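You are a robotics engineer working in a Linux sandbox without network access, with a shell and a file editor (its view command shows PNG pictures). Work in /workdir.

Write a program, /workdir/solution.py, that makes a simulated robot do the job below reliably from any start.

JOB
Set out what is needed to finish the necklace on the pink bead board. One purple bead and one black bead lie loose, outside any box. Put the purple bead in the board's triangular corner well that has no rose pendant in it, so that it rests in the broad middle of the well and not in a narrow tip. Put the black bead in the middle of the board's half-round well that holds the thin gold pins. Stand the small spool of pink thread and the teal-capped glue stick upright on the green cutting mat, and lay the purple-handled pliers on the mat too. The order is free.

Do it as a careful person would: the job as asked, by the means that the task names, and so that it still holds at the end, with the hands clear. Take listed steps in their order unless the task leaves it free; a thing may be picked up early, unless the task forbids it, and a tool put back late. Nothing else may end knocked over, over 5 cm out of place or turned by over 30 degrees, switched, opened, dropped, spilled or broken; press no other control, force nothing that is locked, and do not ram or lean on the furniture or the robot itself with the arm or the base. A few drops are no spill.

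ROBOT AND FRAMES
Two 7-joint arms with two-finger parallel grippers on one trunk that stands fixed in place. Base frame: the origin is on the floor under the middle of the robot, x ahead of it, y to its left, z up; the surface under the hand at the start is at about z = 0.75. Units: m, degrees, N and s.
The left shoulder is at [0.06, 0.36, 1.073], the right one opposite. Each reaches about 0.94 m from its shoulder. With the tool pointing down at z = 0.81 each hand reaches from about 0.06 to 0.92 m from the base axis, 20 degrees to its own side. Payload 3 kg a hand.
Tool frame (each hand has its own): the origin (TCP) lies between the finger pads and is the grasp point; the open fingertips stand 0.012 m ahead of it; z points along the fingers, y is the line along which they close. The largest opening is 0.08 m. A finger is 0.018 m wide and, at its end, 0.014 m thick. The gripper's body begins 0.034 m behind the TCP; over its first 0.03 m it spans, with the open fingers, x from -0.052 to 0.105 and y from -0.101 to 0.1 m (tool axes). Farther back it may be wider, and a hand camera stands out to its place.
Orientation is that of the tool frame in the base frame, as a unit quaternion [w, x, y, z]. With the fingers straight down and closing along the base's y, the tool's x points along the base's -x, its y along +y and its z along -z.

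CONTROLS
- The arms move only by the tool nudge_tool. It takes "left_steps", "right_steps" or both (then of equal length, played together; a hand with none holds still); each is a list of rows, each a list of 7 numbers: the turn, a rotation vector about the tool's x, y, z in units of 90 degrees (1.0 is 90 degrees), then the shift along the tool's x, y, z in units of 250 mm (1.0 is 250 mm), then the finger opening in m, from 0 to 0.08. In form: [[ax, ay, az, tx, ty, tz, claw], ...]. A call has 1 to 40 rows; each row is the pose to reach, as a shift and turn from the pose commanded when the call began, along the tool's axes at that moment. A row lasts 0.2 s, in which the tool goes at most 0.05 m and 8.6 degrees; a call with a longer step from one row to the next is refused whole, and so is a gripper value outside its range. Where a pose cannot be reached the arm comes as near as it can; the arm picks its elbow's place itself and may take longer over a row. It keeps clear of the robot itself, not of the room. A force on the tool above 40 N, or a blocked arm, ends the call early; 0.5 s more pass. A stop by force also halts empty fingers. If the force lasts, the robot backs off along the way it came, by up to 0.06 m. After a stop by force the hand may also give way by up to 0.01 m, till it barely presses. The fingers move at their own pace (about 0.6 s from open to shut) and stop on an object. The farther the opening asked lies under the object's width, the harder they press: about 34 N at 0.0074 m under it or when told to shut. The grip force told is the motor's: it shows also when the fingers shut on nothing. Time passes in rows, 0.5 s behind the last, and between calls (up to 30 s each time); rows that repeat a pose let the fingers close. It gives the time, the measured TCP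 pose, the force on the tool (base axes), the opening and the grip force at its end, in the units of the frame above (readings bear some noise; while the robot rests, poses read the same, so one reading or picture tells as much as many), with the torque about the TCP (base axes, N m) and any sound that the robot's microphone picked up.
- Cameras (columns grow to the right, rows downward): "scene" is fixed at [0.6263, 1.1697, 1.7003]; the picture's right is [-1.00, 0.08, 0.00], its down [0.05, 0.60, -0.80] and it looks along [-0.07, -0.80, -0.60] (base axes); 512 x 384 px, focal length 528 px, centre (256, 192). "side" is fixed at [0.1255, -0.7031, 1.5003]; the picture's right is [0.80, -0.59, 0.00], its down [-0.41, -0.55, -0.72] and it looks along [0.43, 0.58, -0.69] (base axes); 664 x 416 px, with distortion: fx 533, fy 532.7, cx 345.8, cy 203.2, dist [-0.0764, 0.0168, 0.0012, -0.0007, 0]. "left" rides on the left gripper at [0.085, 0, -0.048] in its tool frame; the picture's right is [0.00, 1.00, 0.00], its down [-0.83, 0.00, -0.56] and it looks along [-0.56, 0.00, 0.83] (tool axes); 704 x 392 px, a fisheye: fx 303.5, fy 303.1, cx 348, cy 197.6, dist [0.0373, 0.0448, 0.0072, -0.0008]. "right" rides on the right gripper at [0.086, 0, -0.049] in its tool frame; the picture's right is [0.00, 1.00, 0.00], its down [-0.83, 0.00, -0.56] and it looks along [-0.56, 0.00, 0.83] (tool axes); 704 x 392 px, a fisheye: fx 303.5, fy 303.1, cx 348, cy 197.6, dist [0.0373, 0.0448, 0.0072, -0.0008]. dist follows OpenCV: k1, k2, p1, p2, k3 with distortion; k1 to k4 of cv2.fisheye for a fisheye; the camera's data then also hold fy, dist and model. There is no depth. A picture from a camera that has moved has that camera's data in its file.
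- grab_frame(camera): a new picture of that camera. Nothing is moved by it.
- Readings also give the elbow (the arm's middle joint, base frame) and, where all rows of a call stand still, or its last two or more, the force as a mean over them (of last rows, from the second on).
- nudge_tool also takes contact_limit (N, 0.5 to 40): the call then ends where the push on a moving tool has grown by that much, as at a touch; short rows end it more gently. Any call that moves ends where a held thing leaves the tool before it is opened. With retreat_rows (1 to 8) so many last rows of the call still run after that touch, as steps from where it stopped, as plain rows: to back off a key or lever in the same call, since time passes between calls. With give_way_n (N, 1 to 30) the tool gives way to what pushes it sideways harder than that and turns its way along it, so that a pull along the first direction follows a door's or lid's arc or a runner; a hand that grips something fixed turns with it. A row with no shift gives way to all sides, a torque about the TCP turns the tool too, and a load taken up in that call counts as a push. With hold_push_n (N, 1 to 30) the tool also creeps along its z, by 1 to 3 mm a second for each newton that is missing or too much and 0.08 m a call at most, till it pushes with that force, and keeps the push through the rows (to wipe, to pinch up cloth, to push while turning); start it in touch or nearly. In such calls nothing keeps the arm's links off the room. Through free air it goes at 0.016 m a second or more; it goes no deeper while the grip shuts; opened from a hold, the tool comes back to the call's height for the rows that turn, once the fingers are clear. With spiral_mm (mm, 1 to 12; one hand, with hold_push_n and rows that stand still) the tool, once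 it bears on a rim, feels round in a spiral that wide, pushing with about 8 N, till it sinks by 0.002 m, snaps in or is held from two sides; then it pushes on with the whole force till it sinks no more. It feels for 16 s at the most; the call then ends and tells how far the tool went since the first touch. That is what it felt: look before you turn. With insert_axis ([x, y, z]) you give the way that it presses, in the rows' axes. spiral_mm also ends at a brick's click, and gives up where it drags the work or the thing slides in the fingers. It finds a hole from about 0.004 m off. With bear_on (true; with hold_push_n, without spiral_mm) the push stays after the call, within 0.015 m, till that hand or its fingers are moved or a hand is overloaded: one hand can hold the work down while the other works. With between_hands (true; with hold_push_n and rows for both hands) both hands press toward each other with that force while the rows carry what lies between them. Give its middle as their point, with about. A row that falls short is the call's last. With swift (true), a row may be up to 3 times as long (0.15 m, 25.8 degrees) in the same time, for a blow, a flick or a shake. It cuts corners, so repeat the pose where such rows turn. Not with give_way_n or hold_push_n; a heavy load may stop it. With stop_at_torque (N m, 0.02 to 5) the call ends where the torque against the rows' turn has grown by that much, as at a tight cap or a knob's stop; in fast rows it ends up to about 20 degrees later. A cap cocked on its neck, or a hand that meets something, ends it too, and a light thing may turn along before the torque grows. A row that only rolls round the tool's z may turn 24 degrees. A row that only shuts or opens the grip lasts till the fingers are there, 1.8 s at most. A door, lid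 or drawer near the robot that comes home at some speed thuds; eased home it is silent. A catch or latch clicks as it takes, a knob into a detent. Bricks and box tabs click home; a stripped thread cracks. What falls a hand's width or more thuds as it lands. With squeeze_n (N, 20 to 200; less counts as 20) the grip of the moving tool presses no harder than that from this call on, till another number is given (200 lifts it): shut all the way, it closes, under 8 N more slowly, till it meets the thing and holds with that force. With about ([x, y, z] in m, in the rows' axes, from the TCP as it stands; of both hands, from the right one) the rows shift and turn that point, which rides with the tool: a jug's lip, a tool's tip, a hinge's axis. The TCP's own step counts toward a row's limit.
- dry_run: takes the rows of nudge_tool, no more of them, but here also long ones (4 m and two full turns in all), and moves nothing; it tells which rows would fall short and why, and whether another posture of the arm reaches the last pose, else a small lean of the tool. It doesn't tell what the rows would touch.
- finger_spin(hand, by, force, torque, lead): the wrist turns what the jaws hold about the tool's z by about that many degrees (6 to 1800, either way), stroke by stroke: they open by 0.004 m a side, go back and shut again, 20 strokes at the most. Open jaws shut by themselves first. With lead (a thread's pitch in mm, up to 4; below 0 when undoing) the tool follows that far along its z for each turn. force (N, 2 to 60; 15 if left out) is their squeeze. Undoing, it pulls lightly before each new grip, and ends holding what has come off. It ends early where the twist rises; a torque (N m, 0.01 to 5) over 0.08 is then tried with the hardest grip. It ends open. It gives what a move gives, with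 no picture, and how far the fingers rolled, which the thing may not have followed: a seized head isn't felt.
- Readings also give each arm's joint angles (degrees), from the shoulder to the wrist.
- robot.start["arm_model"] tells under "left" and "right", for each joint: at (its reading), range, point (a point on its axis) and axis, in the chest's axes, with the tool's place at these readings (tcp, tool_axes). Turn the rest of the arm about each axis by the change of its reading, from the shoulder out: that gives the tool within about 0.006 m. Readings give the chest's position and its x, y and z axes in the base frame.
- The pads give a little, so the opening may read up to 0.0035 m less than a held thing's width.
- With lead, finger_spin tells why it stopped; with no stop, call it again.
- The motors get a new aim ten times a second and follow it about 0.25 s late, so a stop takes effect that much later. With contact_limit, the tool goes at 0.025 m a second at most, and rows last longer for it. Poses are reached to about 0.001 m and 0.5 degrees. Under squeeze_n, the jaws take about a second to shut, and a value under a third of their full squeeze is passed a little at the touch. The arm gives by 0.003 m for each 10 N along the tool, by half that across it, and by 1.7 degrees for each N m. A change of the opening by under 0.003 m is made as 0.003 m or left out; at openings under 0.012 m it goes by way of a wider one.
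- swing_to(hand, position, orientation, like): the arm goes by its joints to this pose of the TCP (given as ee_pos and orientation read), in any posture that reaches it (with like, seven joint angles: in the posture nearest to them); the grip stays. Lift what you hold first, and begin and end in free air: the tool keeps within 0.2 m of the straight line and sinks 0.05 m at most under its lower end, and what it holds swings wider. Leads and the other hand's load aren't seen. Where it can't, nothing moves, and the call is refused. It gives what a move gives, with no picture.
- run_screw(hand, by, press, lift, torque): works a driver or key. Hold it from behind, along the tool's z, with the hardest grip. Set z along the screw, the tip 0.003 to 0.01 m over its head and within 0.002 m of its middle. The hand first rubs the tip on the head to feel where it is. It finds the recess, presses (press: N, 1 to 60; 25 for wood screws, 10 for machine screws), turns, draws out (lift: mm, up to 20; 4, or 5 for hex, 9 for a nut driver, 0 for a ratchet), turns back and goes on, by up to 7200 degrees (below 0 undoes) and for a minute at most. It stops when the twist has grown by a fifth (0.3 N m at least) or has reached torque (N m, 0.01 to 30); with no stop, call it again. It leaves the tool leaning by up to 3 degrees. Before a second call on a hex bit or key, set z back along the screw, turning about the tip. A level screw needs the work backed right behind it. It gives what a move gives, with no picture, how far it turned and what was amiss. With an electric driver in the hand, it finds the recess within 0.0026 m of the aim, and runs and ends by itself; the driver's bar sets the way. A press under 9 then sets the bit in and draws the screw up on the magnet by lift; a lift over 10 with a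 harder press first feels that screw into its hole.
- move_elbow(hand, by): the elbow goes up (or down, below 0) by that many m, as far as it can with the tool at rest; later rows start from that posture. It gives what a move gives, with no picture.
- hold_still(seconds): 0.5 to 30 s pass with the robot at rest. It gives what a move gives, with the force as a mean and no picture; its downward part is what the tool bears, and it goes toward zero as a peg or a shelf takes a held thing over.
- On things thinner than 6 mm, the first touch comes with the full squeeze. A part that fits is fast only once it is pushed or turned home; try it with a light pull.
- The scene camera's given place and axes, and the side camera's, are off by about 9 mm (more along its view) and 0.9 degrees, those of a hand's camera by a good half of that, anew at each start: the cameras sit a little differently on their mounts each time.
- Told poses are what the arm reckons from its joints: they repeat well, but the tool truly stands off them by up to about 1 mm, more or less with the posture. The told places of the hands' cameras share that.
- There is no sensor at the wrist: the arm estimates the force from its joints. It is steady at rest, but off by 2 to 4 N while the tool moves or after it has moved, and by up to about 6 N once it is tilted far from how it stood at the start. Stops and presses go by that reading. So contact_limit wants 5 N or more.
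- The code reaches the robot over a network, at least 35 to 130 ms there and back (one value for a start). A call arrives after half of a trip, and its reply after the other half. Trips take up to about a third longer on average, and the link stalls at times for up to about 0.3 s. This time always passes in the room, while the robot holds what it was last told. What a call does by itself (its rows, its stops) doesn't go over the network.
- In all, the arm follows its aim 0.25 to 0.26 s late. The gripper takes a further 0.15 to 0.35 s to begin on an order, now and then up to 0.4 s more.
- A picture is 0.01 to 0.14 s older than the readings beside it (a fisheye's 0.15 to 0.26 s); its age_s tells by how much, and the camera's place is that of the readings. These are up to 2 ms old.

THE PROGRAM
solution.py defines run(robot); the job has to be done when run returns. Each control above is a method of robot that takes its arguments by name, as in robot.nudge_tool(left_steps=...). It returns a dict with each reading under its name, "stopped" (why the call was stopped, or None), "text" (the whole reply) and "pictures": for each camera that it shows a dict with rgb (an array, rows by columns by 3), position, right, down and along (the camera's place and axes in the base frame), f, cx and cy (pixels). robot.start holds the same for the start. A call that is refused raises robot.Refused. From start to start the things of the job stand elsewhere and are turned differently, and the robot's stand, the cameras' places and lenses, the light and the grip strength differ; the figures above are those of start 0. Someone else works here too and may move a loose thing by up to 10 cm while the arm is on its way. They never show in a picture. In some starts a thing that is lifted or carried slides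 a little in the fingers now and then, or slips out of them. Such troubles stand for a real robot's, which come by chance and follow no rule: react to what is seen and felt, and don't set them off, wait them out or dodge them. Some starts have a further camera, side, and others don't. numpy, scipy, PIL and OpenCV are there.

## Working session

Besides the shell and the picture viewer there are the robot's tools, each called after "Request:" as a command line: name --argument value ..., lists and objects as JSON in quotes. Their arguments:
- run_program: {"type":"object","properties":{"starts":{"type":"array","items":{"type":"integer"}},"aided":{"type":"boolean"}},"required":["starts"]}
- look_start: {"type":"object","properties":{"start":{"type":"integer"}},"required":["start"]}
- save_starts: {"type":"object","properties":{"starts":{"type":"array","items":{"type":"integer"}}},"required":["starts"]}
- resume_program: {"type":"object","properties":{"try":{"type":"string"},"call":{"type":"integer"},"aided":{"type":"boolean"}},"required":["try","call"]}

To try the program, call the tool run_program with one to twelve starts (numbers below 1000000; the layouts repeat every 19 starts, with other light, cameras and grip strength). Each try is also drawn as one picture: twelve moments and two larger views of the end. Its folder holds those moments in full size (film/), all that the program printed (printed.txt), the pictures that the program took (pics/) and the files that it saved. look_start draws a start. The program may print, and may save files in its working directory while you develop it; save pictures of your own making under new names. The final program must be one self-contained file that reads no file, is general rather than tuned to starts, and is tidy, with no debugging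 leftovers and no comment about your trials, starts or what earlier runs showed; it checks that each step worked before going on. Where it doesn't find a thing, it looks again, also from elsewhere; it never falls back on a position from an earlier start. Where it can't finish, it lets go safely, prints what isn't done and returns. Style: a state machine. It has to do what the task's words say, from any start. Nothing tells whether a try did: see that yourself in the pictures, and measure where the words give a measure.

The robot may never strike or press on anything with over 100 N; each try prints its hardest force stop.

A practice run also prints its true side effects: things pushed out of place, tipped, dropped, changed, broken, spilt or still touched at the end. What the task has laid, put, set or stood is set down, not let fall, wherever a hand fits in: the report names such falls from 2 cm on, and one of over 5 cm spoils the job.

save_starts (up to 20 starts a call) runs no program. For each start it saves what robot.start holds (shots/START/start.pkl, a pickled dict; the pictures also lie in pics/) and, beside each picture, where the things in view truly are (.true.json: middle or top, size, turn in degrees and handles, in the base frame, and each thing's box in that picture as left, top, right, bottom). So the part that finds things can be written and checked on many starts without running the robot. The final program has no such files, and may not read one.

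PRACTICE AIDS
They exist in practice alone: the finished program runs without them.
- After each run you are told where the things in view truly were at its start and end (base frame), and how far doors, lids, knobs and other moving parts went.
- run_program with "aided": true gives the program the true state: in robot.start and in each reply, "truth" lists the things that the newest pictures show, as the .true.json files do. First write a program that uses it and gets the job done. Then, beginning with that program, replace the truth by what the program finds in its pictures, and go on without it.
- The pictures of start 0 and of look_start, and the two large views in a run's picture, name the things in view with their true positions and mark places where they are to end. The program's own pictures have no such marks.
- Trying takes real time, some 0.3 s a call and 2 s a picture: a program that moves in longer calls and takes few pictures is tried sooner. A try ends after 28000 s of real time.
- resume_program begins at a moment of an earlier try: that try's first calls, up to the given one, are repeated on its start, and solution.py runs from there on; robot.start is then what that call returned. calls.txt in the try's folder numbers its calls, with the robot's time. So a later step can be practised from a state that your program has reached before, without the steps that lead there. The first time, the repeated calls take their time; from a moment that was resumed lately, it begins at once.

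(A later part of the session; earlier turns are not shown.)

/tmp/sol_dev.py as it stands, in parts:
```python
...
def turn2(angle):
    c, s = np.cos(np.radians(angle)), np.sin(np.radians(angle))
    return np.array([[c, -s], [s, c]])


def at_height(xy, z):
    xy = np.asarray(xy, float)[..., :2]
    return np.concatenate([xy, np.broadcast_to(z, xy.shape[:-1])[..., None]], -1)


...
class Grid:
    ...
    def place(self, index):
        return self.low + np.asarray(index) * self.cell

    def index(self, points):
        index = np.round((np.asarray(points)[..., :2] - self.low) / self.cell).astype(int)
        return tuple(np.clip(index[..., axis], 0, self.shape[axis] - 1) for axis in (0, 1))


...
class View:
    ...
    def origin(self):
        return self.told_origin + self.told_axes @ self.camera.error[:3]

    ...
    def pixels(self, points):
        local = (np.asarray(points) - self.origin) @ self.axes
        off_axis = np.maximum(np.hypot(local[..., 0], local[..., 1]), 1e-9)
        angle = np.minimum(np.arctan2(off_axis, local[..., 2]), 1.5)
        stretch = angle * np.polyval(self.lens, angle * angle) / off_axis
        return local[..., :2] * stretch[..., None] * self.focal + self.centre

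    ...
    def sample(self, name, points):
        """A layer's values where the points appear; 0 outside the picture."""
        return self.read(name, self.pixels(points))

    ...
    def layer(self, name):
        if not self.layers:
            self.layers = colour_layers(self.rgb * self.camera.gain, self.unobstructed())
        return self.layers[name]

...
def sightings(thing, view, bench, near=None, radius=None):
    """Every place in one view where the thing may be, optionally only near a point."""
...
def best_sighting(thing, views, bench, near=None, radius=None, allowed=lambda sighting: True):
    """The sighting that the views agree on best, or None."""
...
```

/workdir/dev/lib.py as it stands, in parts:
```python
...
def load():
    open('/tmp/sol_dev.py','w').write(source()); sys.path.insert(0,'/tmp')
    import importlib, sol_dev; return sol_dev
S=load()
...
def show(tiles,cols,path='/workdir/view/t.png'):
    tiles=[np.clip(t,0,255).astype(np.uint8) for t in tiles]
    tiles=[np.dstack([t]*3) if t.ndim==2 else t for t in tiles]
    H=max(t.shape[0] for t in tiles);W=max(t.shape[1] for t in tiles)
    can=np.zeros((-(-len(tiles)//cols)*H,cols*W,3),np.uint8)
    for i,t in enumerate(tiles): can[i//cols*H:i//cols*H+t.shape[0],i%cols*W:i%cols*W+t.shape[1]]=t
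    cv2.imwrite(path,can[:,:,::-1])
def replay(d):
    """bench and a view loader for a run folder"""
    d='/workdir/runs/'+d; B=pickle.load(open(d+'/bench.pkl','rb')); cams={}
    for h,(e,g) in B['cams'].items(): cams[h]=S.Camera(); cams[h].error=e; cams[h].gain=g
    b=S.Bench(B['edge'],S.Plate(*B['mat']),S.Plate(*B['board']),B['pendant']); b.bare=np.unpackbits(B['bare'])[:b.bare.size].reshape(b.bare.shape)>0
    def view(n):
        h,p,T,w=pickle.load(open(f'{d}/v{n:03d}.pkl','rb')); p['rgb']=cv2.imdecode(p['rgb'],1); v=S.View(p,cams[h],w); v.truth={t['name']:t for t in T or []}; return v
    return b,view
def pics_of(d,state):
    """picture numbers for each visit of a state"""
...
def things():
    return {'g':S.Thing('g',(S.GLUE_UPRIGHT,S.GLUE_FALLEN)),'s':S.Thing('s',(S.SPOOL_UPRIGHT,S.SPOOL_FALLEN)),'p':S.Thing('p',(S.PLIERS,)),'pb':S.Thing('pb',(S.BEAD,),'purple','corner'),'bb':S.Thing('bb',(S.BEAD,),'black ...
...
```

View /workdir/view/t.png

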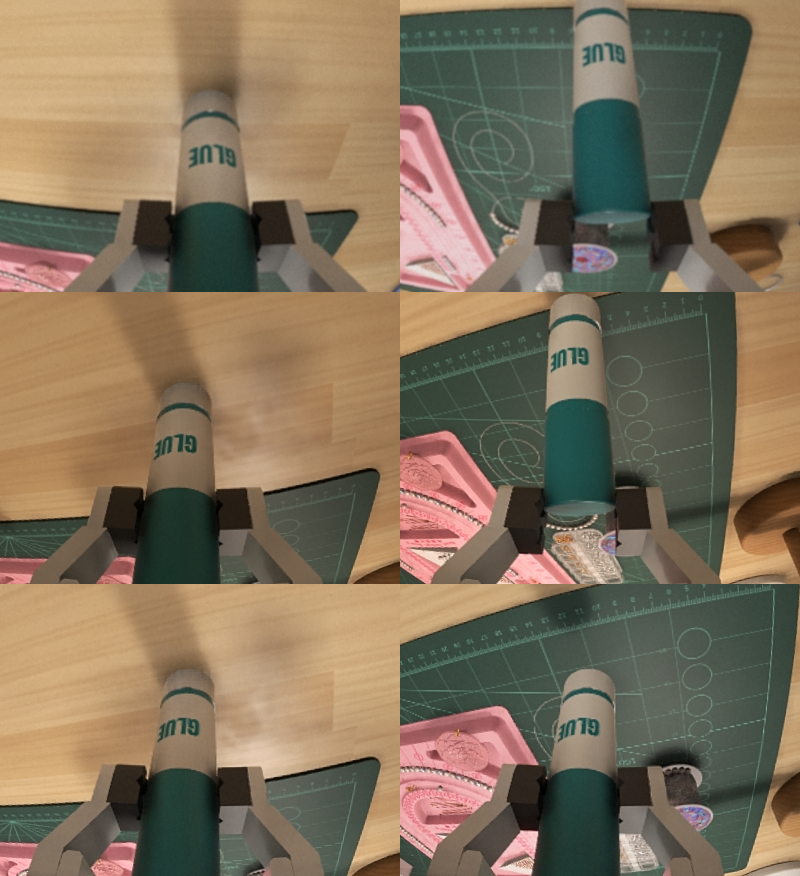

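```bash
cd /workdir; sed -n 255,350p runs/007_start5/log.txt | cut -c1-200 | grep -v picture; echo; sed -n 92,125p runs/007_start8/log.txt | cut -c1-200
```

```text
  spot black bead 2 views: (0, [0.5023, -0.3267, 0.75], 0.0, 1.0) err [-0.7, 0.3]
  -> PLAN cpu 0.2
PLAN black bead
  plan right pick [0.5023, -0.3267, 0.7624, -15.0, 0.0] put [0.7113, 0.0931, 0.7718, 0.0, 14.0] level 0.8188 open 0.022 goal [0.7134, 0.0931, 0.755] 0.0 cost 14.4
  -> APPROACH cpu 0.4
APPROACH black bead
   #132 t=232.0 r n=13 [0.5022, -0.3258, 0.8205] w 0.08 F [-0.7, 0.4, 0.2]   
   #134 t=233.9 r n=6 [0.5025, -0.3262, 0.8202] w 0.0221 F [-0.3, 0.8, 0.5]   
  -> GRASP cpu 0.1
GRASP black bead
   #135 t=236.4 r n=2 [0.5028, -0.3257, 0.7701] w 0.0221 F [-0.4, 0.5, -1.2] guard  
   #136 t=238.5 r n=7 [0.5028, -0.3258, 0.7626] w 0.0221 F [-0.9, 1.2, 2.3] guard stopped in row 7 (right hand): the force on the tool changed by as much as was asked; the commanded pose now lies on t
   #137 t=240.8 r n=5 [0.5027, -0.3258, 0.7626] w 0.0063 F [-0.2, 1.2, 1.0]   
  -> CARRY cpu 0.0
CARRY black bead
      truth 8 mm black pearl bead [0.502, -0.327, 0.811] yaw -47.0 tilt 7
   #139 t=243.1 r n=8 [0.502, -0.3268, 0.8191] w 0.0063 F [-0.3, 0.4, 0.2]   
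      inhand black bead [-0.0, -0.2, 8.1] tilt 7
      truth 8 mm black pearl bead [0.713, 0.092, 0.811] yaw -34.0 tilt 16
   #140 t=248.0 r n=22 [0.7107, 0.0925, 0.8195] w 0.0063 F [-0.5, 0.0, 0.8]   
      inhand black bead [-0.2, -0.5, 8.8] tilt 16
  -> SET_DOWN cpu 0.0
SET_DOWN black bead
      truth 8 mm black pearl bead [0.714, 0.093, 0.772] yaw -34.0 tilt 16
   #142 t=250.2 r n=1 [0.7115, 0.0929, 0.7802] w 0.0063 F [0.4, 1.3, 1.0] guard  
      inhand black bead [-0.4, 0.1, 8.6] tilt 16
      truth 8 mm black pearl bead [0.714, 0.093, 0.764] yaw -34.0 tilt 16
   #143 t=251.8 r n=5 [0.7114, 0.0929, 0.7726] w 0.0063 F [-0.2, 0.6, 0.7] guard  
      inhand black bead [-0.4, 0.1, 9.0] tilt 16
      truth 8 mm black pearl bead [0.724, 0.09, 0.759] yaw -53.0 tilt 77
   #144 t=253.7 r n=5 [0.7114, 0.0929, 0.7727] w 0.0153 F [0.0, 0.5, 0.3]   
      inhand black bead [-8.9, -2.9, 16.4] tilt 77
  -> CHECK cpu 0.0
CHECK black bead
   #145 t=255.6 r n=7 [0.711, 0.0928, 0.921] w 0.0153 F [1.3, 1.1, 0.2]   
   #146 t=257.4 r n=6 [0.6364, 0.086, 0.9466] w 0.0796 F [-0.4, 0.8, -0.5]   
   #148 t=260.4 r n=12 [0.6803, 0.023, 0.9469] w 0.0796 F [0.1, -0.1, 0.1]   
  spot black bead 2 views: (0, [0.7256, 0.0925, 0.755], 0.0, 0.88) err [1.6, 2.5]
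  -> CHOOSE cpu 0.6
CHOOSE black bead
  -> FIND cpu 0.0
FIND black bead
   #150 t=262.4 r n=4 [0.6916, 0.0224, 0.9466] w 0.0796 F [-1.6, -0.9, 0.4]   
   #152 t=265.4 r n=12 [0.6482, 0.0863, 0.9473] w 0.0796 F [0.4, 1.1, 1.2]   
  spot black bead 2 views: (0, [0.7246, 0.0908, 0.755], 0.0, 0.99) err [0.6, 0.8]
  -> CHOOSE cpu 0.6
CHOOSE black bead
  -> REVIEW cpu 0.0
REVIEW black bead
   #154 t=267.4 r n=4 [0.6483, 0.0854, 0.9459] w 0.0796 F [1.1, 1.3, 1.1]   
   #156 t=270.4 r n=12 [0.6912, 0.0216, 0.9454] w 0.0796 F [-0.1, 0.8, 0.8]   
  spot black bead 2 views: (0, [0.7256, 0.0912, 0.755], 0.0, 0.85) err [1.6, 1.2]
   #158 t=272.8 r n=6 [0.6411, -0.0001, 0.9249] w 0.0796 F [0.3, 0.3, -0.2]   
   #160 t=275.8 r n=12 [0.6348, 0.0111, 0.9248] w 0.0796 F [-0.5, 0.2, 1.5]   
  spot purple bead 2 views: (0, [0.6458, 0.0111, 0.755], 0.0, 1.0) err [-0.2, 1.1]
   #162 t=278.3 r n=8 [0.5331, 0.1698, 0.9515] w 0.0796 F [0.3, 1.5, 0.6]   
   #164 t=281.3 r n=12 [0.5619, 0.1425, 0.9513] w 0.0796 F [-0.8, 1.2, 0.3]   
  spot spool of thread 2 views: (0, [0.5702, 0.1802, 0.753], 0.0, 0.97) err [-0.8, 0.2]
   #166 t=284.0 r n=10 [0.6122, -0.1186, 0.9295] w 0.0796 F [-1.0, 0.2, 0.2]   
   #168 t=287.1 r n=12 [0.6068, -0.1066, 0.9292] w 0.0796 F [-1.3, -0.3, -0.6]   
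  spot pliers 2 views: (0, [0.6189, -0.11, 0.753], 16.2, 0.92) err [-0.6, 0.9]
   #170 t=291.1 r n=15 [0.3495, -0.5495, 0.9975] w 0.0796 F [-0.6, 2.0, 1.0]   
   #171 t=293.8 l n=11 [0.568, 0.323, 0.9708] w 0.0796 F [0.7, 0.9, -0.1]   
   #173 t=295.2 r n=4 [0.3511, -0.5502, 1.0] w 0.0796 F [-1.1, 0.4, 0.7]   
   #174 t=298.2 l n=12 [0.5691, 0.3355, 0.9709] w 0.0796 F [0.1, 0.1, -0.1]   
  spot glue stick 2 views: (0, [0.5796, 0.3299, 0.753], 0.0, 0.98) err [-0.4, 0.9]
  -> CHOOSE cpu 2.1
CHOOSE black bead
  -> FIND cpu 0.0
FIND black bead
   #176 t=301.2 l n=10 [0.7154, 0.1012, 0.9261] w 0.0796 F [0.6, 1.3, 0.5]   
   #178 t=304.2 l n=12 [0.7134, 0.0888, 0.9258] w 0.0796 F [2.1, 0.7, 0.4]   
  spot black bead 2 views: (0, [0.7259, 0.0917, 0.755], 0.0, 0.98) err [1.9, 1.7]
  -> CHOOSE cpu 0.7
CHOOSE black bead
  -> FINISH cpu 0.0

  -> CHOOSE cpu 0.5
CHOOSE glue stick
  -> FIND cpu 0.0
FIND pliers
   #55 t=101.2 l n=11 [0.3495, 0.5501, 0.9996] w 0.08 F [1.1, -1.9, 0.0]   
   #56 t=104.4 r n=13 [0.3528, -0.1346, 0.9288] w 0.08 F [-1.2, -0.7, -0.1]   
   #57 picture 22 right
   #58 t=107.4 r n=12 [0.3618, -0.1464, 0.9304] w 0.08 F [-0.5, 1.5, -2.1]   
   #59 picture 23 right
  spot pliers 2 views: (0, [0.3678, -0.1335, 0.75], 81.2, 0.95) err [-0.8, -0.0]
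  -> PLAN cpu 0.4
PLAN pliers
  plan right pick [0.3736, -0.0959, 0.7645, 81.25, 0.0] put [0.7029, -0.111, 0.7675, 30.0, 0.0] level 0.8155 open 0.072 goal [0.67, -0.13, 0.753] 30 cost 11.3
  -> APPROACH cpu 0.3
APPROACH pliers
      truth pliers [0.414, -0.07, 0.758] yaw 133.0 tilt 1
   #61 t=110.2 r n=8 [0.3736, -0.0965, 0.8286] w 0.08 F [-0.3, 0.4, 0.2]   
   #62 picture 24 right
  -> CHOOSE cpu 0.3
CHOOSE pliers
  -> FIND cpu 0.0
FIND pliers
   #63 t=111.9 r n=4 [0.3735, -0.0967, 0.9199] w 0.08 F [-0.2, 0.6, -0.9]   
   #64 t=113.6 r n=6 [0.3634, -0.1458, 0.9304] w 0.08 F [1.1, -0.4, -2.3]   
   #65 picture 25 right
   #66 t=116.6 r n=12 [0.3552, -0.1358, 0.93] w 0.08 F [0.6, -1.3, -0.9]   
   #67 picture 26 right
  spot pliers 2 views: None 
   #68 t=120.6 r n=15 [0.3603, -0.62, 0.951] w 0.08 F [-1.2, 1.2, -0.4]   
   #69 picture 27 right
   #70 t=123.4 r n=11 [0.3603, -0.3196, 0.9504] w 0.08 F [0.1, -1.3, -1.7]   
   #71 picture 28 right
   #72 t=126.0 r n=10 [0.3601, -0.0398, 0.9498] w 0.08 F [-1.5, -0.1, -0.2]   
   #73 picture 29 right
```

```bash
cd /workdir; sed -n 455,520p runs/007_start8/log.txt | cut -c1-200; cd dev; python - <<'E'
from lib import *
b,v=replay('007_start8')
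P=pics_of('007_start8','FIND pliers'); print(P)
show([v(n).rgb for n in P[1][:2]+P[-1][:2]],2)
E
```

```text
   #299 t=466.6 l n=11 [0.6788, 0.0497, 0.9493] w 0.08 F [-0.4, 0.8, -0.6]   
   #300 picture 122 left
   #301 t=471.0 l n=19 [0.659, 0.1594, 0.9497] w 0.08 F [-0.2, -1.0, 1.2]   
   #302 picture 123 left
   #303 t=473.8 l n=11 [0.6195, 0.3997, 0.9997] w 0.08 F [0.3, -2.8, 1.3]   
   #304 picture 124 left
  spot pliers 12 views: (0, [0.4321, -0.1035, 0.75], -41.0, 0.56) err [-0.7, -3.1]
   #305 t=479.0 l n=11 [0.3494, 0.5495, 0.9993] w 0.08 F [-1.4, 0.0, -0.4]   
   #306 t=482.4 r n=14 [0.4197, -0.1045, 0.93] w 0.08 F [-0.8, 0.1, -0.3]   
   #307 picture 125 right
   #308 t=485.4 r n=12 [0.4272, -0.1155, 0.9301] w 0.08 F [-1.9, -2.1, 0.3]   
   #309 picture 126 right
  spot pliers 2 views: (0, [0.4335, -0.1031, 0.75], 132.5, 0.55) err [0.7, -2.8]
  -> PLAN cpu 6.7
PLAN pliers
  plan right pick [0.4078, -0.0751, 0.7645, -47.5, 0.0] put [0.6731, -0.1131, 0.7675, -45.0, 0.0] level 0.8025 open 0.072 goal [0.7, -0.14, 0.753] 135 cost 10.1
  -> APPROACH cpu 0.3
APPROACH pliers
   #311 t=491.4 r n=22 [0.4079, -0.075, 0.8287] w 0.08 F [-0.8, -0.2, 0.3]   
   #312 picture 127 right
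  -> CHOOSE cpu 0.3
CHOOSE pliers
  -> FIND cpu 0.0
FIND pliers
   #313 t=493.1 r n=4 [0.4085, -0.0752, 0.92] w 0.08 F [-1.8, -0.5, -0.5]   
   #314 t=495.8 r n=11 [0.4208, -0.1042, 0.9298] w 0.08 F [-1.0, 0.0, -0.2]   
   #315 picture 128 right
   #316 t=498.8 r n=12 [0.4282, -0.115, 0.9305] w 0.08 F [0.0, 0.1, -0.5]   
   #317 picture 129 right
  spot pliers 2 views: (0, [0.4341, -0.1033, 0.75], 132.5, 0.56) err [1.4, -2.9]
  -> PLAN cpu 0.7
PLAN pliers
  plan right pick [0.4084, -0.0753, 0.7645, -47.5, 0.0] put [0.6731, -0.1131, 0.7675, -45.0, 0.0] level 0.8025 open 0.072 goal [0.7, -0.14, 0.753] 135 cost 10.1
  -> APPROACH cpu 0.3
APPROACH pliers
   #319 t=504.8 r n=22 [0.4089, -0.0756, 0.8287] w 0.08 F [-0.5, 0.1, -0.1]   
   #320 picture 130 right
   #321 t=506.9 r n=6 [0.4096, -0.0759, 0.8293] w 0.072 F [-1.9, -1.1, -0.1]   
  -> GRASP cpu 0.3
GRASP pliers
   #322 t=509.9 r n=2 [0.4093, -0.0754, 0.7778] w 0.072 F [-1.7, 0.1, 2.9] guard stopped in row 2 (right hand): the force on the tool changed by as much as was asked; the commanded pose now lies on th
  -> CHOOSE cpu 0.0
CHOOSE pliers
  -> FIND cpu 0.0
FIND pliers
   #323 t=511.6 r n=6 [0.4081, -0.0752, 0.9196] w 0.072 F [-1.2, 0.5, 0.8]   
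   #324 t=514.4 r n=11 [0.4206, -0.1045, 0.9299] w 0.08 F [-1.2, 0.4, -1.8]   
   #325 picture 131 right
   #326 t=517.4 r n=12 [0.4281, -0.115, 0.9301] w 0.08 F [0.5, -0.2, -0.3]   
   #327 picture 132 right
  spot pliers 2 views: (0, [0.4335, -0.1028, 0.75], 132.5, 0.56) err [0.7, -2.4]
  -> PLAN cpu 0.7
PLAN pliers
  plan right pick [0.4078, -0.0748, 0.7645, -47.5, 0.0] put [0.6731, -0.1131, 0.7675, -45.0, 0.0] level 0.8025 open 0.072 goal [0.7, -0.14, 0.753] 135 cost 12.1
  -> APPROACH cpu 0.3
APPROACH pliers
   #329 t=523.1 r n=21 [0.4076, -0.0754, 0.8287] w 0.08 F [-1.4, 0.5, 0.2]   
   #330 picture 133 right
   #331 t=525.2 r n=6 [0.4078, -0.0752, 0.8287] w 0.0718 F [-0.7, -0.6, 0.0]   
  -> GRASP cpu 0.3
GRASP pliers
   #332 t=528.2 r n=2 [0.4073, -0.0753, 0.7778] w 0.0718 F [-0.2, 0.4, 2.1] guard stopped in row 2 (right hand): the force on the tool changed by as much as was asked; the commanded pose now lies on t
  -> CHOOSE cpu 0.0
CHOOSE pliers
  -> FIND cpu 0.0
FIND pliers
[[22, 23], [25, 26, 27, 28, 29, 30, 31, 32, 33, 34, 35, 36, 37, 38, 39, 40, 41, 42, 43, 44], [46, 47, 48, 49, 50, 51, 52, 53, 54, 55, 56, 57, 58, 59, 60, 61, 62, 63, 64, 65, 66, 67, 68, 69, 70, 71, 72, 73, 74, 75], [97, 98, 99, 100, 101, 102, 103, 104, 105, 106, 107, 108, 109, 110, 111, 112, 113, 114, 115, 116, 117, 118, 119, 120, 121, 122, 123, 124, 125, 126], [128, 129], [131, 132], [134, 135], [137, 138], [140, 141]]
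```

View /workdir/view/t.png

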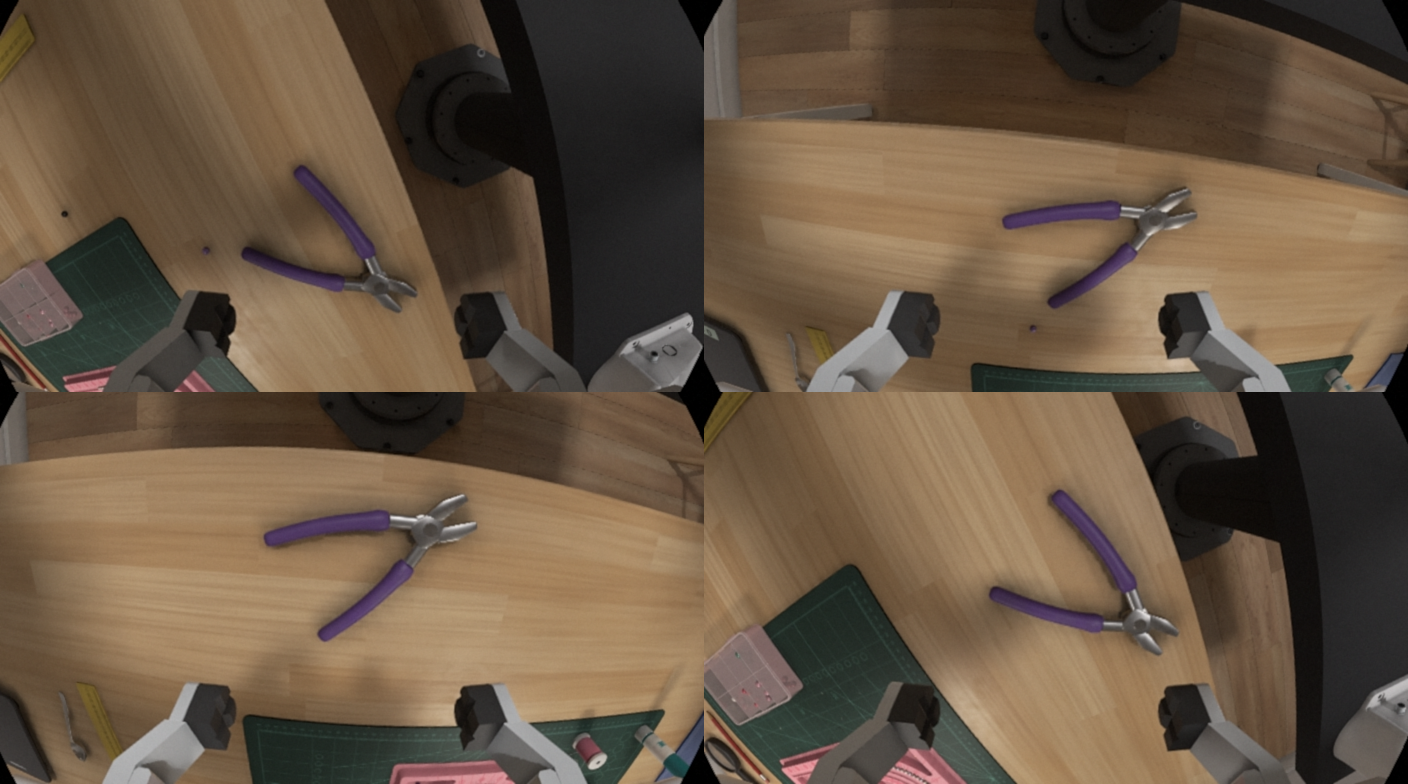

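```bash
cd /workdir/dev; python - <<'E'
from lib import *
b,v=replay('007_start3')
P=pics_of('007_start3','FIND glue'); print(P)
T=things()
for n in P[1]+P[-1]:
    print(n,[(T['g'].forms.index(s.form),np.round(s.place,3).tolist(),round(s.yaw),round(s.score,2)) for s in S.sightings(T['g'],v(n),b)], v(n).truth.get('glue stick',{}).get('centre'))
show([v(n).rgb[:330,100:604] for n in P[1][:2]+P[-1][:4]],3)
E
```

```text
[[15, 16], [22, 23], [52, 53, 54, 55]]
22 [(0, [0.643, 0.289, 0.753], 0, 0.7), (1, [0.643, 0.3, 0.753], -6, 0.89)] [0.635, 0.303, 0.766]
23 [(0, [0.647, 0.314, 0.753], 0, 0.69), (1, [0.643, 0.301, 0.753], -5, 0.91), (1, [0.643, 0.299, 0.753], -4, 0.91)] [0.635, 0.303, 0.766]
52 [(0, [0.651, 0.221, 0.753], 0, 0.81), (1, [0.645, 0.311, 0.753], -6, 0.74)] [0.635, 0.303, 0.766]
53 [(0, [0.591, 0.275, 0.753], 0, 0.5), (1, [0.654, 0.304, 0.753], -8, 0.7)] [0.635, 0.303, 0.766]
54 [(0, [0.611, 0.262, 0.753], 0, 0.58), (1, [0.65, 0.304, 0.753], -7, 0.7)] [0.635, 0.303, 0.766]
55 [(0, [0.652, 0.219, 0.753], 0, 0.83), (1, [0.645, 0.311, 0.753], -5, 0.73)] [0.635, 0.303, 0.766]
```

View /workdir/view/t.png

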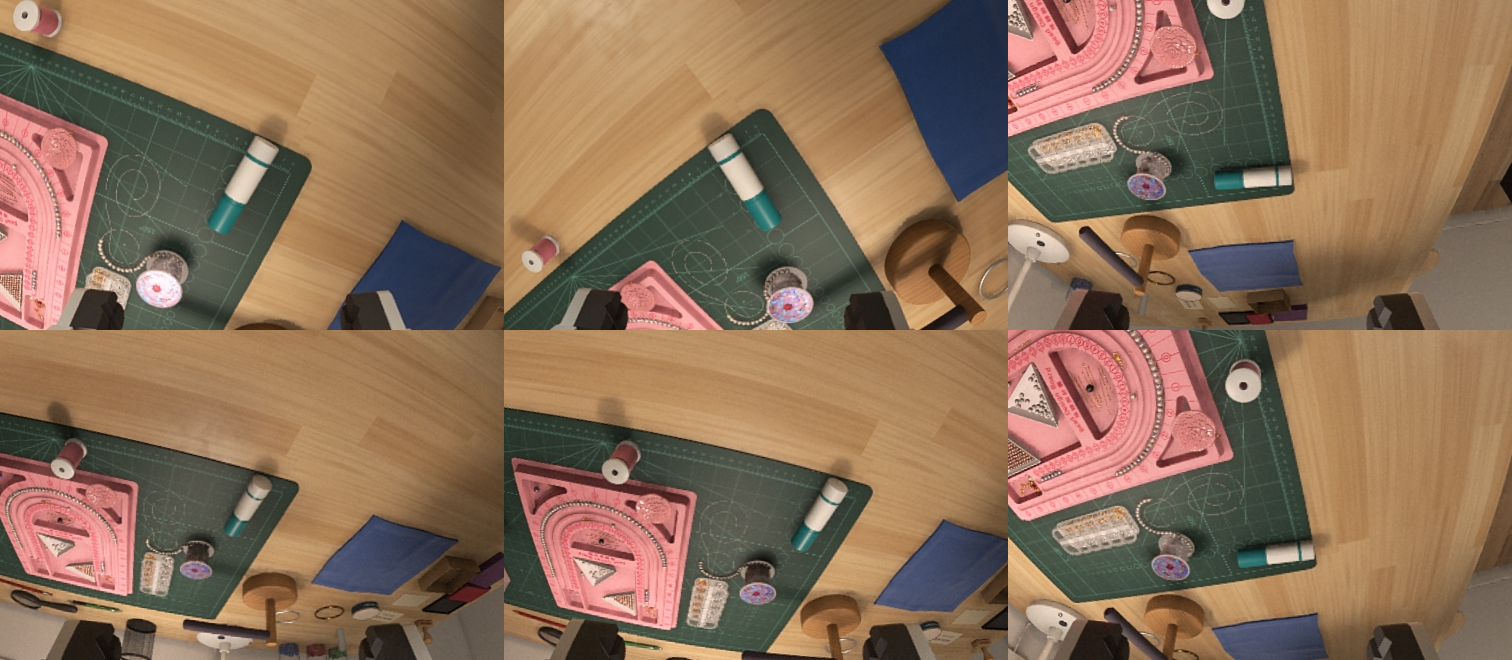

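```bash
cd /workdir/dev; python - <<'E'
from lib import *
b,v=replay('007_start8')
T=things()
def rect(vw,place,yaw,z=.758):
    xs=np.arange(-.07,.14,.0003); ys=np.arange(.07,-.07,-.0003)
    P=np.stack(np.meshgrid(xs,ys),-1)@S.turn2(yaw).T+place
    im=vw.sample('rgb',S.at_height(P,z)).copy()
    for x in np.arange(-.06,.14,.02): cv2.line(im,(int((x+.07)/.0003),0),(int((x+.07)/.0003),im.shape[0]),(0,0,255) if abs(x)>1e-6 else (255,0,0),1)
    for y in np.arange(-.06,.07,.02): cv2.line(im,(0,int((.07-y)/.0003)),(im.shape[1],int((.07-y)/.0003)),(0,0,255) if abs(y)>1e-6 else (255,0,0),1)
    return im
s=S.best_sighting(T['p'],[v(22),v(23)],b); print(s.place,s.yaw)
show([rect(v(23),s.place[:2],s.yaw),rect(v(128),np.array([.4335,-.103]),132.5)],2)
import json
t=json.load(open(glob.glob('/workdir/shots/0/pics/*scene.true.json')[0]))
t=t if isinstance(t,list) else t.get('things',t)
for x in t: print(x['name'],x.get('centre') or x.get('top'),x.get('size'),end=' | ')
E
```

```text
[ 0.36781409 -0.13350273  0.75      ] 81.25
8 mm purple pearl bead [0.353, -0.181, 0.754] [0.008, 0.008, 0.008] | bead board corner well [0.644, -0.042, 0.755] [0.022, 0.022] | bead board pin well [0.713, 0.042, 0.755] [0.06, 0.03] | thread spool [0.296, 0.18, 0.771] [0.028, 0.028, 0.043] | cutting mat [0.768, 0.05, 0.751] [0.62, 0.45, 0.003] | glue stick [0.46, 0.25, 0.79] [0.025, 0.024, 0.081] | pliers [0.37, -0.068, 0.758] [0.173, 0.04, 0.016] | glue stick cap [0.46, 0.25, 0.831] [0.025, 0.025, 0.033] | bead organiser lid [0.81, -0.217, 0.777] None | 10 mm pink pearl bead [0.792, -0.188, 0.759] [0.01, 0.01, 0.01] | bead organiser box [0.81, -0.218, 0.764] [0.1, 0.175, 0.022] | beading line spool [0.721, 0.266, 0.773] [0.049, 0.049, 0.04] | rose pendant [0.63, 0.115, 0.769] [0.044, 0.047, 0.007] |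 ruler [0.7, -0.48, 0.751] [0.312, 0.034, 0.003] | 4 mm silver ring lid [0.769, 0.223, 0.767] None | 4 mm gold ring lid [0.769, 0.191, 0.767] None | 
```

View /workdir/view/t.png

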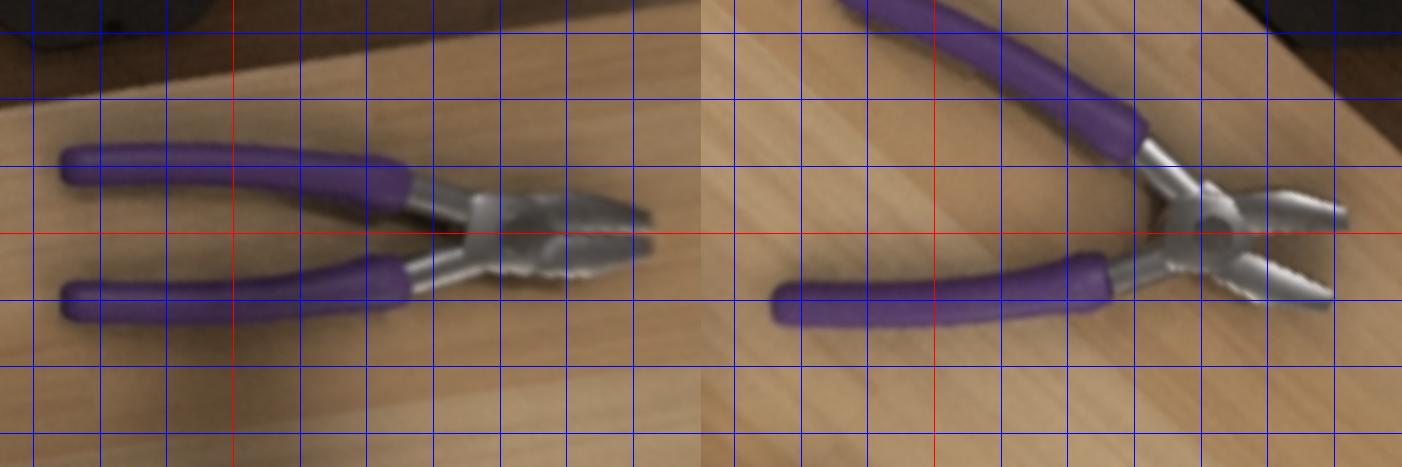

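```bash
cd /workdir/dev; python - <<'E'
from lib import *
t=[]
for d in ('007_start4','007_start3','007_start8'):
    b,v=replay(d)
    for n in (18,19):
        vw=v(n); vw.opening=.08
        t+=[vw.layer('rgb')[60:,230:470],vw.layer('teal')[60:,230:470]*255]
show(t,6)
b,v=replay('007_start4'); vw=v(18); vw.opening=.08
c=np.array([.559,.2998]); n=(vw.origin[:2]-c); n/=np.linalg.norm(n)
for z in np.arange(0,.1,.003):
    p=np.r_[c+n*.0125,.75+z][None]; print(round(z,3),np.round(vw.pixels(p)[0]),np.round([vw.sample(k,p)[0] for k in('teal','red','blue','level')],2))
E
```

```text
0.0 [358. 187.] [ 0.    0.22 -0.29 91.17]
0.003 [358. 190.] [  0.     0.15  -0.14 100.64]
0.006 [358. 194.] [ 0.0000e+00  1.1000e-01 -1.1000e-01  1.1104e+02]
0.009 [359. 198.] [ 0.0000e+00  1.2000e-01 -1.1000e-01  1.1882e+02]
0.012 [359. 202.] [ 0.0000e+00  1.3000e-01 -1.2000e-01  1.2505e+02]
0.015 [359. 207.] [  0.     0.13  -0.13 127.98]
0.018 [359. 211.] [ 0.0000e+00 -1.0000e-02 -8.0000e-02  1.1976e+02]
0.021 [359. 216.] [ 0.   -0.14 -0.11 84.96]
0.024 [359. 221.] [  0.     0.14  -0.14 136.61]
0.027 [360. 226.] [  0.     0.14  -0.14 138.3 ]
0.03 [360. 231.] [ 0.0000e+00  1.3000e-01 -1.4000e-01  1.3934e+02]
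0.033 [360. 236.] [ 0.0000e+00  1.3000e-01 -1.4000e-01  1.4654e+02]
0.036 [360. 242.] [ 0.0000e+00  1.2000e-01 -1.4000e-01  1.4693e+02]
0.039 [360. 248.] [ 0.   -0.22 -0.1  90.54]
0.042 [361. 254.] [ 4.00e-02 -2.90e-01 -1.00e-01  8.73e+01]
0.045 [361. 261.] [ 0.   -0.11 -0.11 95.38]
0.048 [361. 268.] [ 0.0000e+00  1.4000e-01 -1.5000e-01  1.4661e+02]
0.051 [361. 275.] [ 0.0000e+00  1.4000e-01 -1.5000e-01  1.4614e+02]
0.054 [361. 283.] [ 0.000e+00  1.400e-01 -1.600e-01  1.416e+02]
0.057 [362. 290.] [ 0.0000e+00  1.4000e-01 -1.5000e-01  1.4054e+02]
0.06 [362. 299.] [ 0.0000e+00  1.3000e-01 -1.5000e-01  1.3781e+02]
0.063 [362. 307.] [ 0.5  -0.63 -0.09 57.49]
0.066 [362. 316.] [ 0.46 -0.59 -0.1  57.41]
0.069 [363. 325.] [ 0.29 -0.6  -0.11 55.08]
0.072 [363. 335.] [ 0.22 -0.56 -0.12 53.69]
0.075 [363. 345.] [ 0.14 -0.56 -0.12 52.17]
0.078 [363. 356.] [ 2.000e-02 -5.800e-01 -1.300e-01  5.131e+01]
0.081 [364. 367.] [ 0.   -0.61 -0.13 49.39]
0.084 [364. 378.] [ 0.   -0.62 -0.12 48.84]
0.087 [364. 390.] [ 0.   -0.65 -0.13 48.91]
0.09 [365. 403.] [0. 0. 0. 0.]
0.093 [365. 416.] [0. 0. 0. 0.]
0.096 [365. 430.] [0. 0. 0. 0.]
0.099 [365. 444.] [0. 0. 0. 0.]
```

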